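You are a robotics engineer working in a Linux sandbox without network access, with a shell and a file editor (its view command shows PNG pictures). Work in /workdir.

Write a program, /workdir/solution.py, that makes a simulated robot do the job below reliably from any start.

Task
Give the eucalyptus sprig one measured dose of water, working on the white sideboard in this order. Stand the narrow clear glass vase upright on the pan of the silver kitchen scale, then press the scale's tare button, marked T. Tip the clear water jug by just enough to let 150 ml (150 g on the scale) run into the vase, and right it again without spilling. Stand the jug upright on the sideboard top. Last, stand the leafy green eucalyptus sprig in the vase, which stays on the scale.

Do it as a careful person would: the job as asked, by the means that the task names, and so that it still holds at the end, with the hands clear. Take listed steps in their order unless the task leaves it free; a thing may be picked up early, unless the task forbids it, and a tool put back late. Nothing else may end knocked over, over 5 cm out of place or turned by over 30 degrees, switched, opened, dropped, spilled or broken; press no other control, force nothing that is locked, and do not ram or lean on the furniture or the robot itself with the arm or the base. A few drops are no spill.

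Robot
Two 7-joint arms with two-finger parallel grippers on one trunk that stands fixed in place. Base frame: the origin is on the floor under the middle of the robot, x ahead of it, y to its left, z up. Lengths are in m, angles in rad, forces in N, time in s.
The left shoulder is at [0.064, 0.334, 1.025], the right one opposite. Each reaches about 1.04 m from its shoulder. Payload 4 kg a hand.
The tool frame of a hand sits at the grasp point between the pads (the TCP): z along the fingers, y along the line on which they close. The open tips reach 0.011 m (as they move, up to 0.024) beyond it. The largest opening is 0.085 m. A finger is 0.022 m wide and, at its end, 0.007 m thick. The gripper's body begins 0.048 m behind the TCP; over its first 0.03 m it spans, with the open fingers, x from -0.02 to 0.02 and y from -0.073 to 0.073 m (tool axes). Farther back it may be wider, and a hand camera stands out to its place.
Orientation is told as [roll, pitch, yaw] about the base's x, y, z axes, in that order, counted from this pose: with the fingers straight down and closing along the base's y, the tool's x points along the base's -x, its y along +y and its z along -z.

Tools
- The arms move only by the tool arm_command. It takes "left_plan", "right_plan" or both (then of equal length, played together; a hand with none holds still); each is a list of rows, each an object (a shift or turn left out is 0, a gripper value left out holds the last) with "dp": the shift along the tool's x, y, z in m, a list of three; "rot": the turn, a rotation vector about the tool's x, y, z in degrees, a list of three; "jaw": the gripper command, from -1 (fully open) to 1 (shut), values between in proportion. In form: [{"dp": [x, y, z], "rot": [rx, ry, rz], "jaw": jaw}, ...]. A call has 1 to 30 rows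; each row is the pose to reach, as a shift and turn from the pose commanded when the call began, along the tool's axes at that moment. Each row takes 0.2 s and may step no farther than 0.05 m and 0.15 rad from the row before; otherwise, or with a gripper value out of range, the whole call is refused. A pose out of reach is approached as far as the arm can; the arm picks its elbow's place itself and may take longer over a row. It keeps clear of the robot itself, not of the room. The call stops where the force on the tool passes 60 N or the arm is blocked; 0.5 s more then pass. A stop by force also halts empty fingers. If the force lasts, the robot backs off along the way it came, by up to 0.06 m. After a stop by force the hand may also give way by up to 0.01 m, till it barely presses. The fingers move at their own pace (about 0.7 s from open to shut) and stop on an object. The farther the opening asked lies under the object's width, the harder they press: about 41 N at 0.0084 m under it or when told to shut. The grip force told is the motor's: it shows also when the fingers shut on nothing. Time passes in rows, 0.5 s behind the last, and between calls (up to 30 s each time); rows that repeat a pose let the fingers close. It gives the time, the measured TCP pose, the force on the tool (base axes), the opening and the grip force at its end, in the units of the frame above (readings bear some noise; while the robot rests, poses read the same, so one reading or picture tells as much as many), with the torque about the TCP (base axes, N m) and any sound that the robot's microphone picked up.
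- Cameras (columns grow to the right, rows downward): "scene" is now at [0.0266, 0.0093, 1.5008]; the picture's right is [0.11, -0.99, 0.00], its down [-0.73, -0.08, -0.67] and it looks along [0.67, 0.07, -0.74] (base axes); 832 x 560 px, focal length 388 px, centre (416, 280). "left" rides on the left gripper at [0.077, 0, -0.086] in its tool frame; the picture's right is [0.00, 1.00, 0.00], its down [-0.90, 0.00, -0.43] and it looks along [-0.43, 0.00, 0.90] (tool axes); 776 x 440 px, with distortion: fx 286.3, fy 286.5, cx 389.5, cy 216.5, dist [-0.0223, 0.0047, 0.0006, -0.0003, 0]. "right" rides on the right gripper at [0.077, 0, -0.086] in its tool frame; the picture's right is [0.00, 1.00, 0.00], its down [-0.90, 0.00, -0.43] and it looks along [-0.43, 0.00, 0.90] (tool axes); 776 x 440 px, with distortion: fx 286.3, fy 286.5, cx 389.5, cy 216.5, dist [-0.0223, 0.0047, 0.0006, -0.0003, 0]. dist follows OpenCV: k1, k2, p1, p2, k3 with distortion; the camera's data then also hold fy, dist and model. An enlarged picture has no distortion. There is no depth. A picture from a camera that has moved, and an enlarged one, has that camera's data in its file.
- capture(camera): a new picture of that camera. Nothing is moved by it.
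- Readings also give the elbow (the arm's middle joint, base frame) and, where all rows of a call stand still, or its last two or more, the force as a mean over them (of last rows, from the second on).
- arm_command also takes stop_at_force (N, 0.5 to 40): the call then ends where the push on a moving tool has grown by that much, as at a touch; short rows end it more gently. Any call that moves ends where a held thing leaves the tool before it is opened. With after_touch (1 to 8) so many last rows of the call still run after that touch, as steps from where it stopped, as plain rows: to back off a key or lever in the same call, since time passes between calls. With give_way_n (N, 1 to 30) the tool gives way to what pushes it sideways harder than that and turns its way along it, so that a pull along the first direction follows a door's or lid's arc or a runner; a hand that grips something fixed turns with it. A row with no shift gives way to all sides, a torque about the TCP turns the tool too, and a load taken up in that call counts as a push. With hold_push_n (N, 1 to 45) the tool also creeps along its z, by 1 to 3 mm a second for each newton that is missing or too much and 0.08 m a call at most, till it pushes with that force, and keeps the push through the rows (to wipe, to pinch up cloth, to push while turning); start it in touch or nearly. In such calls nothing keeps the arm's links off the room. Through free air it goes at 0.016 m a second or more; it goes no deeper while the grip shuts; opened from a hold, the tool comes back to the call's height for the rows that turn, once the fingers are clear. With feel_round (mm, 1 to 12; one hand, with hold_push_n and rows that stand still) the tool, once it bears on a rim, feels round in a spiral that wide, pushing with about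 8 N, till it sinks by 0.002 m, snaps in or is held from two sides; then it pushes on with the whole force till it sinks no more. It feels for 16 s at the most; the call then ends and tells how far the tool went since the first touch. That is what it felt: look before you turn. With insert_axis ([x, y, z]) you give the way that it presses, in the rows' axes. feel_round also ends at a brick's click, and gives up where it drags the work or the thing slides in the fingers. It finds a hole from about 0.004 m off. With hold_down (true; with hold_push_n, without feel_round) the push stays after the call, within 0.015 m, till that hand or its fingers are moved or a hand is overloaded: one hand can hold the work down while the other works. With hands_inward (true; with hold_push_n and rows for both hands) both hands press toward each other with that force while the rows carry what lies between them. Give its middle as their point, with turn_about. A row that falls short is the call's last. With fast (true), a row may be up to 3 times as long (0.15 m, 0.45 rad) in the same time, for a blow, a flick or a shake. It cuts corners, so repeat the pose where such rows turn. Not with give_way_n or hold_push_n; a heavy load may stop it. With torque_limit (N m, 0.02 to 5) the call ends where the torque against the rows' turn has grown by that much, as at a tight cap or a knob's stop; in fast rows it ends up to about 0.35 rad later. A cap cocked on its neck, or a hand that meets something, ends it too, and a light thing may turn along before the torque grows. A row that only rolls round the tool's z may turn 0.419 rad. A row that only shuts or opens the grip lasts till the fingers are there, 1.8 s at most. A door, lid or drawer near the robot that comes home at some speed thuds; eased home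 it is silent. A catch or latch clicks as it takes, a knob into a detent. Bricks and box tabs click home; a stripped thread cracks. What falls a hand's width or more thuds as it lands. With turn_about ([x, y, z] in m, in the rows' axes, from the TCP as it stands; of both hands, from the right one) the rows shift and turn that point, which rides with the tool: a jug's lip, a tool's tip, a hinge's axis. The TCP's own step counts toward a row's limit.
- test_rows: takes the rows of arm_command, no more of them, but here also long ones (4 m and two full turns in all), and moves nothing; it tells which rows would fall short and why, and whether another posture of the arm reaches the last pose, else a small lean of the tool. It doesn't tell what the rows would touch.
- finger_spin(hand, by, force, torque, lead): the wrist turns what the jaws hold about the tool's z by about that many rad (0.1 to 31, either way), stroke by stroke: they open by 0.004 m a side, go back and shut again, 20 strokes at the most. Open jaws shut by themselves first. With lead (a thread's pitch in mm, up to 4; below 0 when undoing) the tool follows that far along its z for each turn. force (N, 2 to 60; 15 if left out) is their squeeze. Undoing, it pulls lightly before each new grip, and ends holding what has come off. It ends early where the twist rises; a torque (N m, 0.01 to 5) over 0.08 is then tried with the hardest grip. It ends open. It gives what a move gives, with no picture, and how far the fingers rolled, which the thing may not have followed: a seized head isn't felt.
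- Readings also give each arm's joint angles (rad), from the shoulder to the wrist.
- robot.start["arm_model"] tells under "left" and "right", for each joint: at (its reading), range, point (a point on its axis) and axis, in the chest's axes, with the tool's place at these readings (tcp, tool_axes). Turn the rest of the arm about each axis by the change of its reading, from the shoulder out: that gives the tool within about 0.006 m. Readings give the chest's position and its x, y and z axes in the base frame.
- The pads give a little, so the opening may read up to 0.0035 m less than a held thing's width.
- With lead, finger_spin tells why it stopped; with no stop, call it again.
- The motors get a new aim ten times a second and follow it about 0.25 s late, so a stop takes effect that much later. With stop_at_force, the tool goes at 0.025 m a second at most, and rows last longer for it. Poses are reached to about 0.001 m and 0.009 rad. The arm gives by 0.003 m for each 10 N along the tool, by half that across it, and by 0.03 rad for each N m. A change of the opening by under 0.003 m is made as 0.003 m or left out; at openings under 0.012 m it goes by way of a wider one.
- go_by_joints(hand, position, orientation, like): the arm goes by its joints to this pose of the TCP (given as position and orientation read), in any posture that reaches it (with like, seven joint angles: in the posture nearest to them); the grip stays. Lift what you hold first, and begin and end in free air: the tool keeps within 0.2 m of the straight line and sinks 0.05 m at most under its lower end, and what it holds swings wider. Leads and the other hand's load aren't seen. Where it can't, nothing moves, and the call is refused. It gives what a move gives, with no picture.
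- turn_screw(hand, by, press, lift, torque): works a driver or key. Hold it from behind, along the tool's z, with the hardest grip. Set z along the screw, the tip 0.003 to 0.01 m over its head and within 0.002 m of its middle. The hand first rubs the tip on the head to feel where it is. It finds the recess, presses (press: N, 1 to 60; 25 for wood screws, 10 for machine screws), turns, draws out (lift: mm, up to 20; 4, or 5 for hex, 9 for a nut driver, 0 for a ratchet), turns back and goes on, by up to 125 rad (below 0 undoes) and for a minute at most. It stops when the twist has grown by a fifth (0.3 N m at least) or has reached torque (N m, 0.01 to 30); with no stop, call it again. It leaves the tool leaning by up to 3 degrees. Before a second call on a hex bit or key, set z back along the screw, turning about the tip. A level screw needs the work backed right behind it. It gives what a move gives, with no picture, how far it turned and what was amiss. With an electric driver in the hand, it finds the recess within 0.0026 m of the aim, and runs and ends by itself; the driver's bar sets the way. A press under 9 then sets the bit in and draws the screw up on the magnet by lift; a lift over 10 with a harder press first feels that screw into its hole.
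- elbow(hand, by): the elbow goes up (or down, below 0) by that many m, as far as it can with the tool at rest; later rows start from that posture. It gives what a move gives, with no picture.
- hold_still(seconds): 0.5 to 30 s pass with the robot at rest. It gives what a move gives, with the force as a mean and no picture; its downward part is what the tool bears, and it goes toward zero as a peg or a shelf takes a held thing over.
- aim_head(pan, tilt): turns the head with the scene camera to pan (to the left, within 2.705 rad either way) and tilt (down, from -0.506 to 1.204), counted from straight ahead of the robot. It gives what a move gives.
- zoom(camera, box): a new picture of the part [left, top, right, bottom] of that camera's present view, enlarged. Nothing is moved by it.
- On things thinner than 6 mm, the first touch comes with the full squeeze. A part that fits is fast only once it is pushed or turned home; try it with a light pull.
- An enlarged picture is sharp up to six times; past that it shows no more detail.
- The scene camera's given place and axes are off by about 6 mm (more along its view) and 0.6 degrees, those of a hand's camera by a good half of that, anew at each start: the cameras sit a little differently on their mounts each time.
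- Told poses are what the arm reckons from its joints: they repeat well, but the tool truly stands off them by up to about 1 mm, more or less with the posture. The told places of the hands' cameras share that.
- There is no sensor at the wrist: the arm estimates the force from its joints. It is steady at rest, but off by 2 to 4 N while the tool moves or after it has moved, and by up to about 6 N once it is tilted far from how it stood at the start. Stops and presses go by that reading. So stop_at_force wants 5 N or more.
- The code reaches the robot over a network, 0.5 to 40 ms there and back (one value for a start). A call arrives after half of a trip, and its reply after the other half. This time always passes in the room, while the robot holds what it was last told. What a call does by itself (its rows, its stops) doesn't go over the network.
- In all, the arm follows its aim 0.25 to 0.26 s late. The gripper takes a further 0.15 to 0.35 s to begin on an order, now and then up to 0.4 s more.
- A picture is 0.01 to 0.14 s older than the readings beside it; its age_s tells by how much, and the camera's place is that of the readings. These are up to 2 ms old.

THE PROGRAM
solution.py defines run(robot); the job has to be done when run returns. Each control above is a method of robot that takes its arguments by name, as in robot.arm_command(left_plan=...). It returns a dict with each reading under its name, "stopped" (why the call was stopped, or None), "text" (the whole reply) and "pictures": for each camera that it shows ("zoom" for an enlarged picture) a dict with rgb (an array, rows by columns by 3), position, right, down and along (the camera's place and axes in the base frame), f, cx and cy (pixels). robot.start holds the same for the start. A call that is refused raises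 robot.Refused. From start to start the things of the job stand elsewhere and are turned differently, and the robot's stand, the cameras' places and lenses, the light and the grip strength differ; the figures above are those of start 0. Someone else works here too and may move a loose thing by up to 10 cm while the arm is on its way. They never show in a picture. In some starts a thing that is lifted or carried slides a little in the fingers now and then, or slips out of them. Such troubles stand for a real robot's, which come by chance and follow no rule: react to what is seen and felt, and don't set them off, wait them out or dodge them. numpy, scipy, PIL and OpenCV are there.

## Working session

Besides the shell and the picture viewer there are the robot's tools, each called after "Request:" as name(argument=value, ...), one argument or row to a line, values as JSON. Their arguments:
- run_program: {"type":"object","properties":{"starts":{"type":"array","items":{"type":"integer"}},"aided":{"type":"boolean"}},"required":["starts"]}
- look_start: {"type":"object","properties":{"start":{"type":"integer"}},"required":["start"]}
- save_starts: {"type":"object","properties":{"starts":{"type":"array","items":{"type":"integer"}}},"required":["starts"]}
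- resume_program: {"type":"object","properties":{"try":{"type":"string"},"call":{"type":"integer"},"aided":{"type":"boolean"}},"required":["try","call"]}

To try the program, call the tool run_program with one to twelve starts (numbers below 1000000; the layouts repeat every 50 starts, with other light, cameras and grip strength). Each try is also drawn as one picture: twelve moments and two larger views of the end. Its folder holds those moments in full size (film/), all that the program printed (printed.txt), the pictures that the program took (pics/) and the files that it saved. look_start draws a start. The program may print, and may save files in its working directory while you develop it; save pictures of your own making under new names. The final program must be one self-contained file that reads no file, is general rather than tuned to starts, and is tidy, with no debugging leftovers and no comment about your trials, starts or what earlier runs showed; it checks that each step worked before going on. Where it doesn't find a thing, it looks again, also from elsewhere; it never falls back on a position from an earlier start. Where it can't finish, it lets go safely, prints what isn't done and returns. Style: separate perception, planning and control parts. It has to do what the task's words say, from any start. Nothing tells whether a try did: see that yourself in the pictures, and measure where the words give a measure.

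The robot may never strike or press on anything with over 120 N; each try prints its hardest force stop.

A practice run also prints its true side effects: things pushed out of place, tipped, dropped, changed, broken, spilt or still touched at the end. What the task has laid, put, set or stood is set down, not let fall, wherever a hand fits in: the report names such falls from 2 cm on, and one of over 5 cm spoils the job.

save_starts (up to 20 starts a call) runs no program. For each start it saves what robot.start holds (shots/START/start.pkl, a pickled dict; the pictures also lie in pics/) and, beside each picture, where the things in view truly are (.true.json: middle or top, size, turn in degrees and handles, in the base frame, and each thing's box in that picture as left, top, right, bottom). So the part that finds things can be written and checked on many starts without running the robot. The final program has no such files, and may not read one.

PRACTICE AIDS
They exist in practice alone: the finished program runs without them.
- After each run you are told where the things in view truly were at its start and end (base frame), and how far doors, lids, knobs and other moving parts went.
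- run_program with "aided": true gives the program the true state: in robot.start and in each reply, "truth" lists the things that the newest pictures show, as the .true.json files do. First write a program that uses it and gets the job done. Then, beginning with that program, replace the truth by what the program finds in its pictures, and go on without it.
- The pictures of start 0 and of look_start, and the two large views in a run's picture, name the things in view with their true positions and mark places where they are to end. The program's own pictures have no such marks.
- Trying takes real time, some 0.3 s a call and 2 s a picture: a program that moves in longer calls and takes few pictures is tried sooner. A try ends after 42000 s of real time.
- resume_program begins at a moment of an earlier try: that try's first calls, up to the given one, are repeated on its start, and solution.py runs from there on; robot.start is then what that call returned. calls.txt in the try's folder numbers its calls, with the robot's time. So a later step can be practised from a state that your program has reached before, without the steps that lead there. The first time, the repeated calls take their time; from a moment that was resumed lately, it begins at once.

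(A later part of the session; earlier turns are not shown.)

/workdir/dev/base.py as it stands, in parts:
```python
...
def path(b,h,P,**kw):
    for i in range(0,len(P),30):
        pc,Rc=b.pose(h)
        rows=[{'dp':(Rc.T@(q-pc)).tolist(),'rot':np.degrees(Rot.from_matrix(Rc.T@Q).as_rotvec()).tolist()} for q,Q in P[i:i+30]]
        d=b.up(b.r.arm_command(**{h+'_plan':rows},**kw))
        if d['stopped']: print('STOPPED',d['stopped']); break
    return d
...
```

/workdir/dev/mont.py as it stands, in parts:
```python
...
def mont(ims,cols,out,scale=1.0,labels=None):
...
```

Request:
run_program(
  starts=[40,41,42,43,44,45,46,47,48,49],
  aided=false,
)

```text
start 40: the program ran to its end; ended at 317 s after 338 calls; force stops 0; side effects: none; picture: runs/049_start40/film.png
truly, at the start (base frame, m): glass vase middle [0.583, -0.339, 0.9], turned 88.0 degrees; kitchen scale pan top [0.728, -0.106, 0.838], turned -90.0 degrees; kitchen scale tare button middle [0.624, -0.161, 0.839], slid to -0.0 (shut 0.0, open 0.002); water jug middle [0.675, 0.089, 0.925], turned -27.0 degrees; sideboard top top [0.762, -0.25, 0.82], turned -90.0 degrees; eucalyptus sprig middle [0.718, 0.339, 0.828], turned 166.0 degrees
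truly, at the end (base frame, m): glass vase middle [0.714, -0.097, 0.918], turned 128.0 degrees; kitchen scale pan top [0.728, -0.106, 0.838], turned -90.0 degrees; kitchen scale tare button middle [0.624, -0.161, 0.839], slid to -0.0 (shut 0.0, open 0.002); water jug middle [0.695, 0.108, 0.925], turned 95.0 degrees; sideboard top top [0.762, -0.25, 0.82], turned -90.0 degrees; eucalyptus sprig middle [0.693, -0.089, 0.985], turned -143.0 degrees; press wheel middle [0.75, -0.605, 1.114], turned to 0.0 degrees (shut 0.0, open 2400.0); press platen middle [0.75, -0.6, 0.925], slid to 0.0 (shut 0.0, open 0.06)
truly, parts that move: kitchen scale tare button slides from 0 (shut) to 2 (open) mm: -0 at the start, -0 to 1 on the way, -0 at the end; press wheel turns from 0 (shut) to 2400 (open) degrees: 0 at the start, 0 to 0 on the way, 0 at the end; press platen slides from 0 (shut) to 60 (open) mm: 0 at the start, 0 to 0 on the way, 0 at the end; top sideboard drawer slides from 0 (shut) to 328 (open) mm: 0 at the start, 0 to 0 on the way, 0 at the end; dial turns from 0 (shut) to 355 (open) degrees: 0 at the start, 0 to 0 on the way, 0 at the end; left sideboard door turns from 0 (shut) to 108 (open) degrees: 0 at the start, 0 to 0 on the way, 0 at the end
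The vase holds 152 g of water.
The job is done.

start 41: the program ran to its end; ended at 330 s after 345 calls; force stops 0; side effects: none; picture: runs/049_start41/film.png
truly, at the start (base frame, m): glass vase middle [0.66, -0.265, 0.9], turned 129.0 degrees; kitchen scale pan top [0.778, -0.061, 0.838], turned -90.0 degrees; kitchen scale tare button middle [0.674, -0.116, 0.839], slid to -0.0 (shut 0.0, open 0.002); water jug middle [0.862, 0.168, 0.925], turned 148.0 degrees; sideboard top top [0.812, -0.25, 0.82], turned -90.0 degrees; eucalyptus sprig middle [0.764, 0.336, 0.828], turned 180.0 degrees
truly, at the end (base frame, m): glass vase middle [0.763, -0.052, 0.918], turned 124.0 degrees; kitchen scale pan top [0.778, -0.061, 0.838], turned -90.0 degrees; kitchen scale tare button middle [0.674, -0.116, 0.839], slid to -0.0 (shut 0.0, open 0.002); water jug middle [0.803, 0.184, 0.925], turned 76.0 degrees; sideboard top top [0.812, -0.25, 0.82], turned -90.0 degrees; eucalyptus sprig middle [0.758, -0.051, 0.985], turned -126.0 degrees; press wheel middle [0.8, -0.605, 1.114], turned to 0.0 degrees (shut 0.0, open 2400.0)
truly, parts that move: kitchen scale tare button slides from 0 (shut) to 2 (open) mm: -0 at the start, -0 to 1 on the way, -0 at the end; press wheel turns from 0 (shut) to 2400 (open) degrees: 0 at the start, 0 to 0 on the way, 0 at the end; top sideboard drawer slides from 0 (shut) to 328 (open) mm: 0 at the start, 0 to 0 on the way, 0 at the end; press platen slides from 0 (shut) to 60 (open) mm: 0 at the start, 0 to 0 on the way, 0 at the end; dial turns from 0 (shut) to 355 (open) degrees: 0 at the start, 0 to 0 on the way, 0 at the end; left sideboard door turns from 0 (shut) to 108 (open) degrees: 0 at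 the start, 0 to 0 on the way, 0 at the end
The vase holds 149 g of water.
The job is done.

start 42: the program ran to its end; ended at 296 s after 332 calls; force stops 0; side effects: none; picture: runs/049_start42/film.png
truly, at the start (base frame, m): glass vase middle [0.712, -0.21, 0.9], turned -7.0 degrees; kitchen scale pan top [0.774, -0.03, 0.838], turned -90.0 degrees; kitchen scale tare button middle [0.67, -0.085, 0.839], slid to -0.0 (shut 0.0, open 0.002); water jug middle [0.785, 0.205, 0.925], turned 40.0 degrees; sideboard top top [0.862, -0.15, 0.82], turned -90.0 degrees; eucalyptus sprig middle [0.749, 0.423, 0.828], turned 2.0 degrees
truly, at the end (base frame, m): glass vase middle [0.756, -0.028, 0.918], turned -7.0 degrees; kitchen scale pan top [0.774, -0.03, 0.838], turned -90.0 degrees; kitchen scale tare button middle [0.67, -0.085, 0.839], slid to -0.0 (shut 0.0, open 0.002); water jug middle [0.748, 0.199, 0.925], turned 79.0 degrees; sideboard top top [0.862, -0.15, 0.82], turned -90.0 degrees; eucalyptus sprig middle [0.754, -0.023, 0.987], turned -105.0 degrees; press wheel middle [0.85, -0.505, 1.114], turned to 0.0 degrees (shut 0.0, open 2400.0)
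truly, parts that move: kitchen scale tare button slides from 0 (shut) to 2 (open) mm: -0 at the start, -0 to 1.1 on the way, -0 at the end; press wheel turns from 0 (shut) to 2400 (open) degrees: 0 at the start, 0 to 0 on the way, 0 at the end; top sideboard drawer slides from 0 (shut) to 328 (open) mm: 0 at the start, 0 to 0 on the way, 0 at the end; press platen slides from 0 (shut) to 60 (open) mm: 0 at the start, 0 to 0 on the way, 0 at the end; dial turns from 0 (shut) to 355 (open) degrees: 0 at the start, 0 to 0 on the way, 0 at the end
The vase holds 152 g of water.
The job is done.

start 43: the program ran to its end; ended at 344 s after 379 calls; force stops 0; side effects: none; picture: runs/049_start43/film.png
truly, at the start (base frame, m): glass vase middle [0.656, -0.188, 0.9], turned 9.0 degrees; kitchen scale pan top [0.749, -0.03, 0.838], turned -90.0 degrees; kitchen scale tare button middle [0.645, -0.085, 0.839], slid to -0.0 (shut 0.0, open 0.002); water jug middle [0.862, 0.206, 0.925], turned 139.0 degrees; sideboard top top [0.812, -0.15, 0.82], turned -90.0 degrees; eucalyptus sprig middle [0.708, 0.442, 0.828], turned 3.0 degrees
truly, at the end (base frame, m): glass vase middle [0.732, -0.026, 0.918], turned 8.0 degrees; kitchen scale pan top [0.749, -0.03, 0.838], turned -90.0 degrees; kitchen scale tare button middle [0.645, -0.085, 0.839], slid to -0.0 (shut 0.0, open 0.002); water jug middle [0.777, 0.198, 0.925], turned 96.0 degrees; sideboard top top [0.812, -0.15, 0.82], turned -90.0 degrees; eucalyptus sprig middle [0.713, -0.015, 0.984], turned -147.0 degrees; press wheel middle [0.8, -0.505, 1.114], turned to 0.0 degrees (shut 0.0, open 2400.0); press platen middle [0.8, -0.5, 0.925], slid to 0.0 (shut 0.0, open 0.06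)
truly, parts that move: kitchen scale tare button slides from 0 (shut) to 2 (open) mm: -0 at the start, -0 to 1 on the way, -0 at the end; press wheel turns from 0 (shut) to 2400 (open) degrees: 0 at the start, 0 to 0 on the way, 0 at the end; press platen slides from 0 (shut) to 60 (open) mm: 0 at the start, 0 to 0 on the way, 0 at the end; top sideboard drawer slides from 0 (shut) to 328 (open) mm: 0 at the start, 0 to 0 on the way, 0 at the end; dial turns from 0 (shut) to 355 (open) degrees: 0 at the start, 0 to 0 on the way, 0 at the end
The vase holds 150 g of water.
The job is done.

start 44: the program ran to its end; ended at 295 s after 344 calls; force stops 0; side effects: none; picture: runs/049_start44/film.png
truly, at the start (base frame, m): glass vase middle [0.734, -0.246, 0.9], turned -157.0 degrees; kitchen scale pan top [0.797, -0.03, 0.838], turned -90.0 degrees; kitchen scale tare button middle [0.693, -0.085, 0.839], slid to -0.0 (shut 0.0, open 0.002); water jug middle [0.785, 0.159, 0.925], turned 168.0 degrees; sideboard top top [0.862, -0.15, 0.82], turned -90.0 degrees; eucalyptus sprig middle [0.745, 0.402, 0.828], turned 147.0 degrees
truly, at the end (base frame, m): glass vase middle [0.779, -0.024, 0.918], turned -156.0 degrees; kitchen scale pan top [0.797, -0.03, 0.838], turned -90.0 degrees; kitchen scale tare button middle [0.693, -0.085, 0.839], slid to -0.0 (shut 0.0, open 0.002); water jug middle [0.787, 0.201, 0.925], turned 95.0 degrees; sideboard top top [0.862, -0.15, 0.82], turned -90.0 degrees; eucalyptus sprig middle [0.77, -0.02, 0.984], turned -130.0 degrees; press wheel middle [0.85, -0.505, 1.114], turned to 0.0 degrees (shut 0.0, open 2400.0)
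truly, parts that move: kitchen scale tare button slides from 0 (shut) to 2 (open) mm: -0 at the start, -0 to 1.3 on the way, -0 at the end; press wheel turns from 0 (shut) to 2400 (open) degrees: 0 at the start, 0 to 0 on the way, 0 at the end; press platen slides from 0 (shut) to 60 (open) mm: 0 at the start, 0 to 0 on the way, 0 at the end; top sideboard drawer slides from 0 (shut) to 328 (open) mm: 0 at the start, 0 to 0 on the way, 0 at the end; dial turns from 0 (shut) to 355 (open) degrees: 0 at the start, 0 to 0 on the way, 0 at the end; left sideboard door turns from 0 (shut) to 108 (open) degrees: 0 at the start, 0 to 0 on the way, 0 at the end
The vase holds 152 g of water.
The job is done.

start 45: the program ran to its end; ended at 299 s after 337 calls; force stops 0; side effects: none; picture: runs/049_start45/film.png
truly, at the start (base frame, m): glass vase middle [0.705, -0.311, 0.9], turned 13.0 degrees; kitchen scale pan top [0.778, -0.072, 0.838], turned -90.0 degrees; kitchen scale tare button middle [0.674, -0.127, 0.839], slid to -0.0 (shut 0.0, open 0.002); water jug middle [0.823, 0.122, 0.925], turned 17.0 degrees; sideboard top top [0.812, -0.25, 0.82], turned -90.0 degrees; eucalyptus sprig middle [0.761, 0.278, 0.828], turned 179.0 degrees
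truly, at the end (base frame, m): glass vase middle [0.759, -0.067, 0.918], turned 21.0 degrees; kitchen scale pan top [0.778, -0.072, 0.838], turned -90.0 degrees; kitchen scale tare button middle [0.674, -0.127, 0.839], slid to -0.0 (shut 0.0, open 0.002); water jug middle [0.788, 0.142, 0.925], turned 79.0 degrees; sideboard top top [0.812, -0.25, 0.82], turned -90.0 degrees; eucalyptus sprig middle [0.74, -0.055, 0.985], turned -150.0 degrees; press wheel middle [0.8, -0.605, 1.114], turned to 0.0 degrees (shut 0.0, open 2400.0)
truly, parts that move: kitchen scale tare button slides from 0 (shut) to 2 (open) mm: -0 at the start, -0 to 1.1 on the way, -0 at the end; press wheel turns from 0 (shut) to 2400 (open) degrees: 0 at the start, 0 to 0 on the way, 0 at the end; press platen slides from 0 (shut) to 60 (open) mm: 0 at the start, 0 to 0 on the way, 0 at the end; top sideboard drawer slides from 0 (shut) to 328 (open) mm: 0 at the start, 0 to 0 on the way, 0 at the end; dial turns from 0 (shut) to 355 (open) degrees: 0 at the start, 0 to 0 on the way, 0 at the end; left sideboard door turns from 0 (shut) to 108 (open) degrees: 0 at the start, 0 to 0 on the way, 0 at the end
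The vase holds 151 g of water.
The job is done.

start 46: the program ran to its end; ended at 331 s after 339 calls; force stops 0; side effects: none; picture: runs/049_start46/film.png
truly, at the start (base frame, m): glass vase middle [0.705, -0.271, 0.9], turned 122.0 degrees; kitchen scale pan top [0.778, -0.004, 0.838], turned -90.0 degrees; kitchen scale tare button middle [0.674, -0.059, 0.839], slid to -0.0 (shut 0.0, open 0.002); water jug middle [0.878, 0.17, 0.925], turned -6.0 degrees; sideboard top top [0.812, -0.2, 0.82], turned -90.0 degrees; eucalyptus sprig middle [0.764, 0.393, 0.828], turned 180.0 degrees
truly, at the end (base frame, m): glass vase middle [0.763, 0.003, 0.918], turned 123.0 degrees; kitchen scale pan top [0.778, -0.004, 0.838], turned -90.0 degrees; kitchen scale tare button middle [0.674, -0.059, 0.839], slid to -0.0 (shut 0.0, open 0.002); water jug middle [0.783, 0.212, 0.925], turned 96.0 degrees; sideboard top top [0.812, -0.2, 0.82], turned -90.0 degrees; eucalyptus sprig middle [0.756, 0.008, 0.987], turned -110.0 degrees; press wheel middle [0.8, -0.555, 1.114], turned to 0.0 degrees (shut 0.0, open 2400.0)
truly, parts that move: kitchen scale tare button slides from 0 (shut) to 2 (open) mm: -0 at the start, -0 to 1.1 on the way, -0 at the end; press wheel turns from 0 (shut) to 2400 (open) degrees: 0 at the start, 0 to 0 on the way, 0 at the end; press platen slides from 0 (shut) to 60 (open) mm: 0 at the start, 0 to 0 on the way, 0 at the end; top sideboard drawer slides from 0 (shut) to 328 (open) mm: 0 at the start, 0 to 0 on the way, 0 at the end; dial turns from 0 (shut) to 355 (open) degrees: 0 at the start, 0 to 0 on the way, 0 at the end; left sideboard door turns from 0 (shut) to 108 (open) degrees: 0 at the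 start, 0 to 0 on the way, 0 at the end
The vase holds 151 g of water.
The job is done.

start 47: the program ran to its end; ended at 313 s after 343 calls; force stops 0; side effects: none; picture: runs/049_start47/film.png
truly, at the start (base frame, m): glass vase middle [0.632, -0.201, 0.9], turned -179.0 degrees; kitchen scale pan top [0.728, -0.03, 0.838], turned -90.0 degrees; kitchen scale tare button middle [0.624, -0.085, 0.839], slid to -0.0 (shut 0.0, open 0.002); water jug middle [0.781, 0.137, 0.925], turned -2.0 degrees; sideboard top top [0.812, -0.15, 0.82], turned -90.0 degrees; eucalyptus sprig middle [0.704, 0.372, 0.828], turned 24.0 degrees
truly, at the end (base frame, m): glass vase middle [0.713, -0.024, 0.918], turned -179.0 degrees; kitchen scale pan top [0.728, -0.03, 0.838], turned -90.0 degrees; kitchen scale tare button middle [0.624, -0.085, 0.839], slid to -0.0 (shut 0.0, open 0.002); water jug middle [0.762, 0.165, 0.925], turned 79.0 degrees; sideboard top top [0.812, -0.15, 0.82], turned -90.0 degrees; eucalyptus sprig middle [0.693, -0.013, 0.984], turned -141.0 degrees; press wheel middle [0.8, -0.505, 1.114], turned to 0.0 degrees (shut 0.0, open 2400.0); press platen middle [0.8, -0.5, 0.925], slid to 0.0 (shut 0.0, open 0.06)
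truly, parts that move: kitchen scale tare button slides from 0 (shut) to 2 (open) mm: -0 at the start, -0 to 1.4 on the way, -0 at the end; press wheel turns from 0 (shut) to 2400 (open) degrees: 0 at the start, 0 to 0 on the way, 0 at the end; press platen slides from 0 (shut) to 60 (open) mm: 0 at the start, 0 to 0 on the way, 0 at the end; top sideboard drawer slides from 0 (shut) to 328 (open) mm: 0 at the start, 0 to 0 on the way, 0 at the end; dial turns from 0 (shut) to 355 (open) degrees: 0 at the start, 0 to 0 on the way, 0 at the end
The vase holds 152 g of water.
The job is done.

start 48: the program ran to its end; ended at 310 s after 353 calls; force stops 0; side effects: none; picture: runs/049_start48/film.png
truly, at the start (base frame, m): glass vase middle [0.74, -0.213, 0.9], turned 17.0 degrees; kitchen scale pan top [0.778, -0.032, 0.838], turned -90.0 degrees; kitchen scale tare button middle [0.674, -0.087, 0.839], slid to -0.0 (shut 0.0, open 0.002); water jug middle [0.88, 0.205, 0.925], turned -4.0 degrees; eucalyptus sprig middle [0.776, 0.354, 0.828], turned 6.0 degrees
truly, at the end (base frame, m): glass vase middle [0.765, -0.023, 0.918], turned 17.0 degrees; kitchen scale pan top [0.778, -0.032, 0.838], turned -90.0 degrees; kitchen scale tare button middle [0.674, -0.087, 0.839], slid to -0.0 (shut 0.0, open 0.002); water jug middle [0.742, 0.168, 0.925], turned 77.0 degrees; sideboard top top [0.812, -0.2, 0.82], turned -90.0 degrees; eucalyptus sprig middle [0.745, -0.018, 0.983], turned -135.0 degrees; press wheel middle [0.8, -0.555, 1.114], turned to 0.0 degrees (shut 0.0, open 2400.0)
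truly, parts that move: kitchen scale tare button slides from 0 (shut) to 2 (open) mm: -0 at the start, -0 to 1.4 on the way, -0 at the end; press wheel turns from 0 (shut) to 2400 (open) degrees: 0 at the start, 0 to 0 on the way, 0 at the end; press platen slides from 0 (shut) to 60 (open) mm: 0 at the start, 0 to 0 on the way, 0 at the end; top sideboard drawer slides from 0 (shut) to 328 (open) mm: 0 at the start, 0 to 0 on the way, 0 at the end; dial turns from 0 (shut) to 355 (open) degrees: 0 at the start, 0 to 0 on the way, 0 at the end
The vase holds 150 g of water.
The job is done.

start 49: the program ran to its end; ended at 269 s after 299 calls; force stops 0; side effects: none; picture: runs/049_start49/film.png
truly, at the start (base frame, m): glass vase middle [0.731, -0.204, 0.9], turned 12.0 degrees; kitchen scale pan top [0.778, -0.038, 0.838], turned -90.0 degrees; kitchen scale tare button middle [0.674, -0.093, 0.839], slid to -0.0 (shut 0.0, open 0.002); water jug middle [0.824, 0.178, 0.925], turned 106.0 degrees; eucalyptus sprig middle [0.725, 0.382, 0.828], turned 177.0 degrees
truly, at the end (base frame, m): glass vase middle [0.764, -0.032, 0.918], turned 12.0 degrees; kitchen scale pan top [0.778, -0.038, 0.838], turned -90.0 degrees; kitchen scale tare button middle [0.674, -0.093, 0.839], slid to -0.0 (shut 0.0, open 0.002); water jug middle [0.787, 0.199, 0.925], turned 94.0 degrees; sideboard top top [0.812, -0.2, 0.82], turned -90.0 degrees; eucalyptus sprig middle [0.761, -0.029, 0.987], turned -109.0 degrees; press wheel middle [0.8, -0.555, 1.114], turned to 0.0 degrees (shut 0.0, open 2400.0)
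truly, parts that move: kitchen scale tare button slides from 0 (shut) to 2 (open) mm: -0 at the start, -0 to 1.4 on the way, -0 at the end; press wheel turns from 0 (shut) to 2400 (open) degrees: 0 at the start, 0 to 0 on the way, 0 at the end; press platen slides from 0 (shut) to 60 (open) mm: 0 at the start, 0 to 0 on the way, 0 at the end; top sideboard drawer slides from 0 (shut) to 328 (open) mm: 0 at the start, 0 to 0 on the way, 0 at the end; dial turns from 0 (shut) to 355 (open) degrees: 0 at the start, 0 to 0 on the way, 0 at the end; left sideboard door turns from 0 (shut) to 108 (open) degrees: 0 at the start, 0 to 0 on the way, 0 at the end
The vase holds 148 g of water.
The job is done.
```

```bash
cd /workdir && ls runs | tail -15 && wc -l solution.py && ls runs/049_start40 runs/049_start40/film && cat dev/mont.py
```

```text
048_start181
048_start184
048_start187
048_start188
048_start189
049_start40
049_start41
049_start42
049_start43
049_start44
049_start45
049_start46
049_start47
049_start48
049_start49
1921 solution.py
runs/049_start40:
calls.txt
film
film.png
pics
printed.txt
solution.py

runs/049_start40/film:
00_0s.png
01_19s.png
02_43s.png
03_61s.png
04_81s.png
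05_99s.png
06_134s.png
07_161s.png
08_189s.png
09_222s.png
10_279s.png
11_317s.png
import sys,cv2,numpy as np
def mont(ims,cols,out,scale=1.0,labels=None):
    ims=[cv2.imread(i) if isinstance(i,str) else i for i in ims]
    ims=[cv2.resize(i,None,fx=scale,fy=scale,interpolation=cv2.INTER_AREA if scale<1 else cv2.INTER_CUBIC) for i in ims]
    ims=[cv2.cvtColor(i,cv2.COLOR_GRAY2BGR) if i.ndim==2 else i for i in ims]
    h=max(i.shape[0] for i in ims);w=max(i.shape[1] for i in ims)
    rows=(len(ims)+cols-1)//cols
    M=np.zeros((rows*h,cols*w,3),np.uint8)
    for k,i in enumerate(ims):
        r,c=divmod(k,cols);M[r*h:r*h+i.shape[0],c*w:c*w+i.shape[1]]=i
        if labels: cv2.putText(M,str(labels[k]),(c*w+3,r*h+16),0,0.55,(0,0,255),2)
    cv2.imwrite(out,M)
if __name__=='__main__':
    mont(sys.argv[4:],int(sys.argv[2]),sys.argv[1],float(sys.argv[3]))
```

```bash
cd /workdir && for i in 0 1 2 3 4 5 6 7 8 9; do cmp solution.py runs/049_start4$i/solution.py && echo same $i; tail -4 runs/049_start4$i/printed.txt; done; python3 -c "
import cv2; print(cv2.imread('runs/049_start40/film.png').shape)"
```

```text
same 0
The vase holds 152 g of water.
The job is done.
same 1
The vase holds 149 g of water.
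The job is done.
same 2
The vase holds 152 g of water.
The job is done.
same 3
The vase holds 150 g of water.
The job is done.
same 4
The vase holds 152 g of water.
The job is done.
same 5
The vase holds 151 g of water.
The job is done.
same 6
The vase holds 151 g of water.
The job is done.
same 7
The vase holds 152 g of water.
The job is done.
same 8
The vase holds 150 g of water.
The job is done.
same 9
The vase holds 148 g of water.
The job is done.
(1000, 1280, 3)
```

View /workdir/runs/049_start40/film.png

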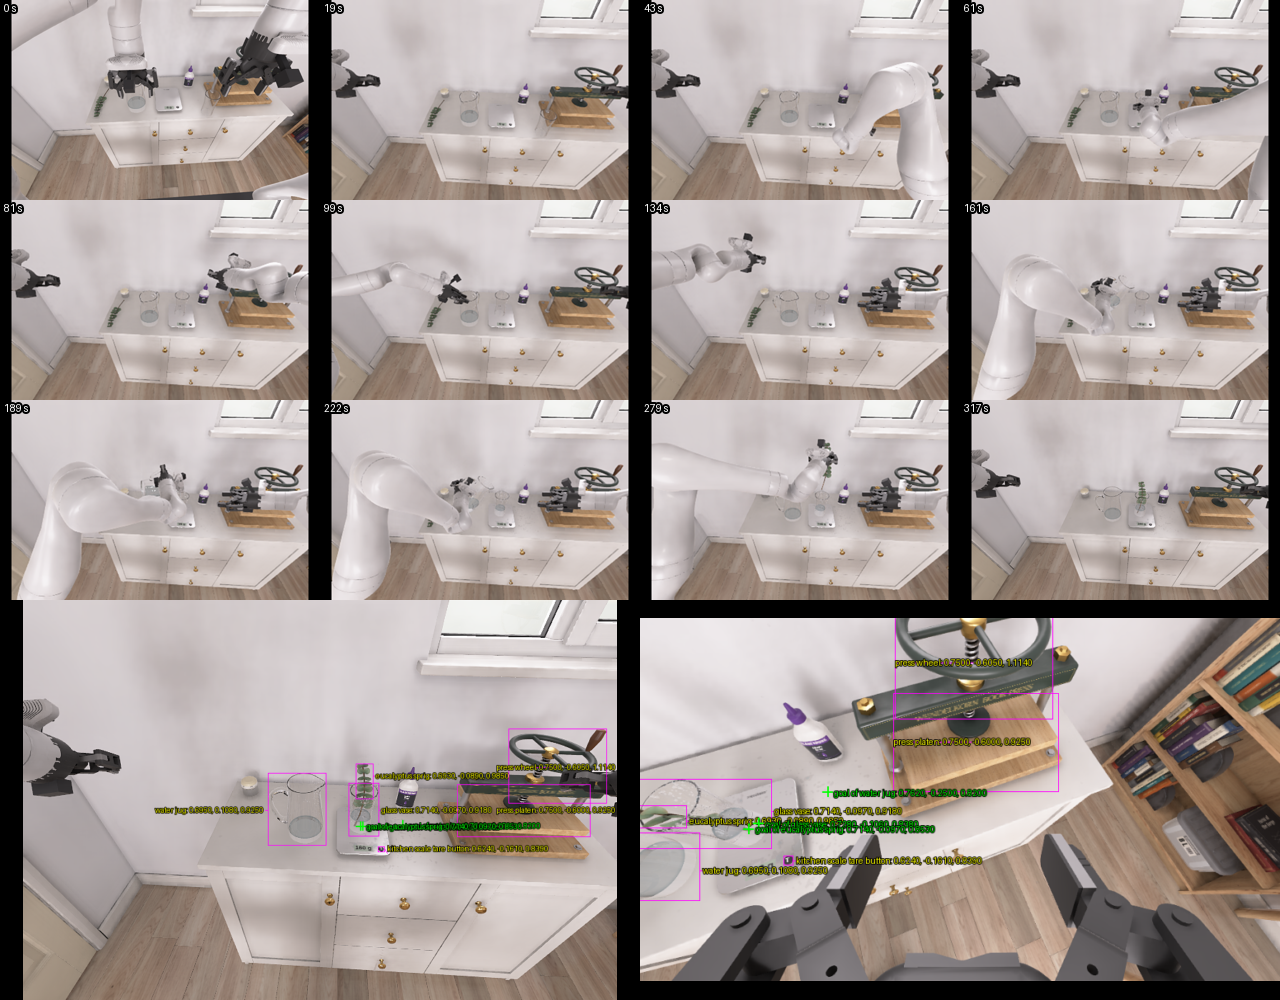

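```bash
cd /workdir && python3 - <<'E'
import cv2,glob,sys
sys.path.insert(0,'dev')
from mont import mont
ims=[];lab=[]
for i in range(40,50):
    f=sorted(glob.glob(f'runs/049_start{i}/film/*.png'))[-1]
    im=cv2.imread(f); print(f,im.shape)
    h,w=im.shape[:2]
    ims.append(im[int(h*.25):int(h*.75),int(w*.25):int(w*.8)]);lab.append(i)
mont(ims[:6],2,'/tmp/end_a.png',1.6,lab[:6])
mont(ims[6:],2,'/tmp/end_b.png',1.6,lab[6:])
E
```

```text
runs/049_start40/film/11_317s.png (400, 640, 3)
runs/049_start41/film/11_330s.png (400, 640, 3)
runs/049_start42/film/11_296s.png (400, 640, 3)
runs/049_start43/film/11_344s.png (400, 640, 3)
runs/049_start44/film/11_295s.png (400, 640, 3)
runs/049_start45/film/11_299s.png (400, 640, 3)
runs/049_start46/film/11_331s.png (400, 640, 3)
runs/049_start47/film/11_313s.png (400, 640, 3)
runs/049_start48/film/11_310s.png (400, 640, 3)
runs/049_start49/film/11_269s.png (400, 640, 3)
```

View /tmp/end_a.png

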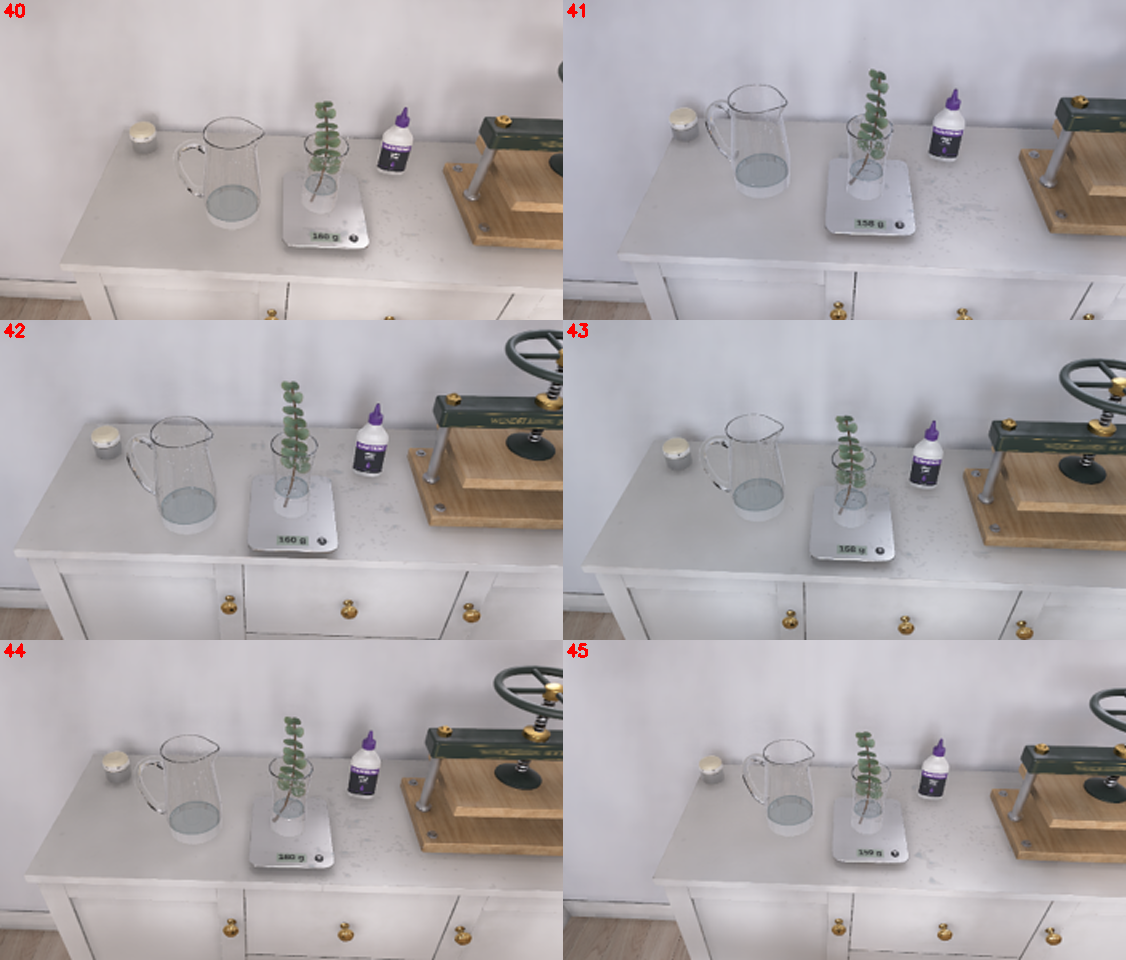

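View /tmp/end_b.png

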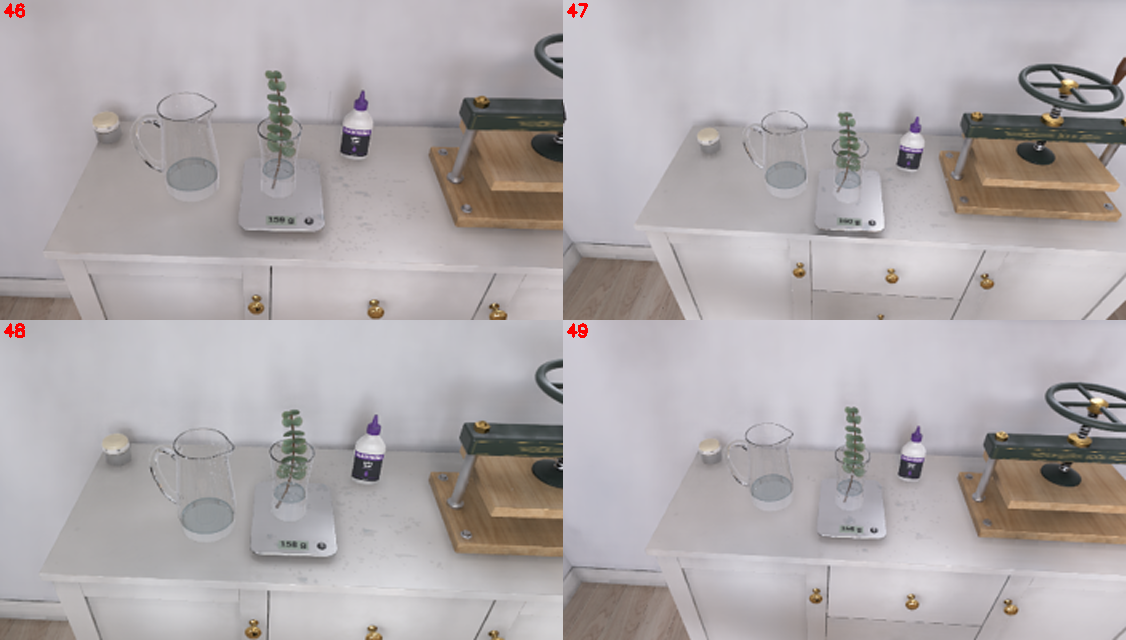

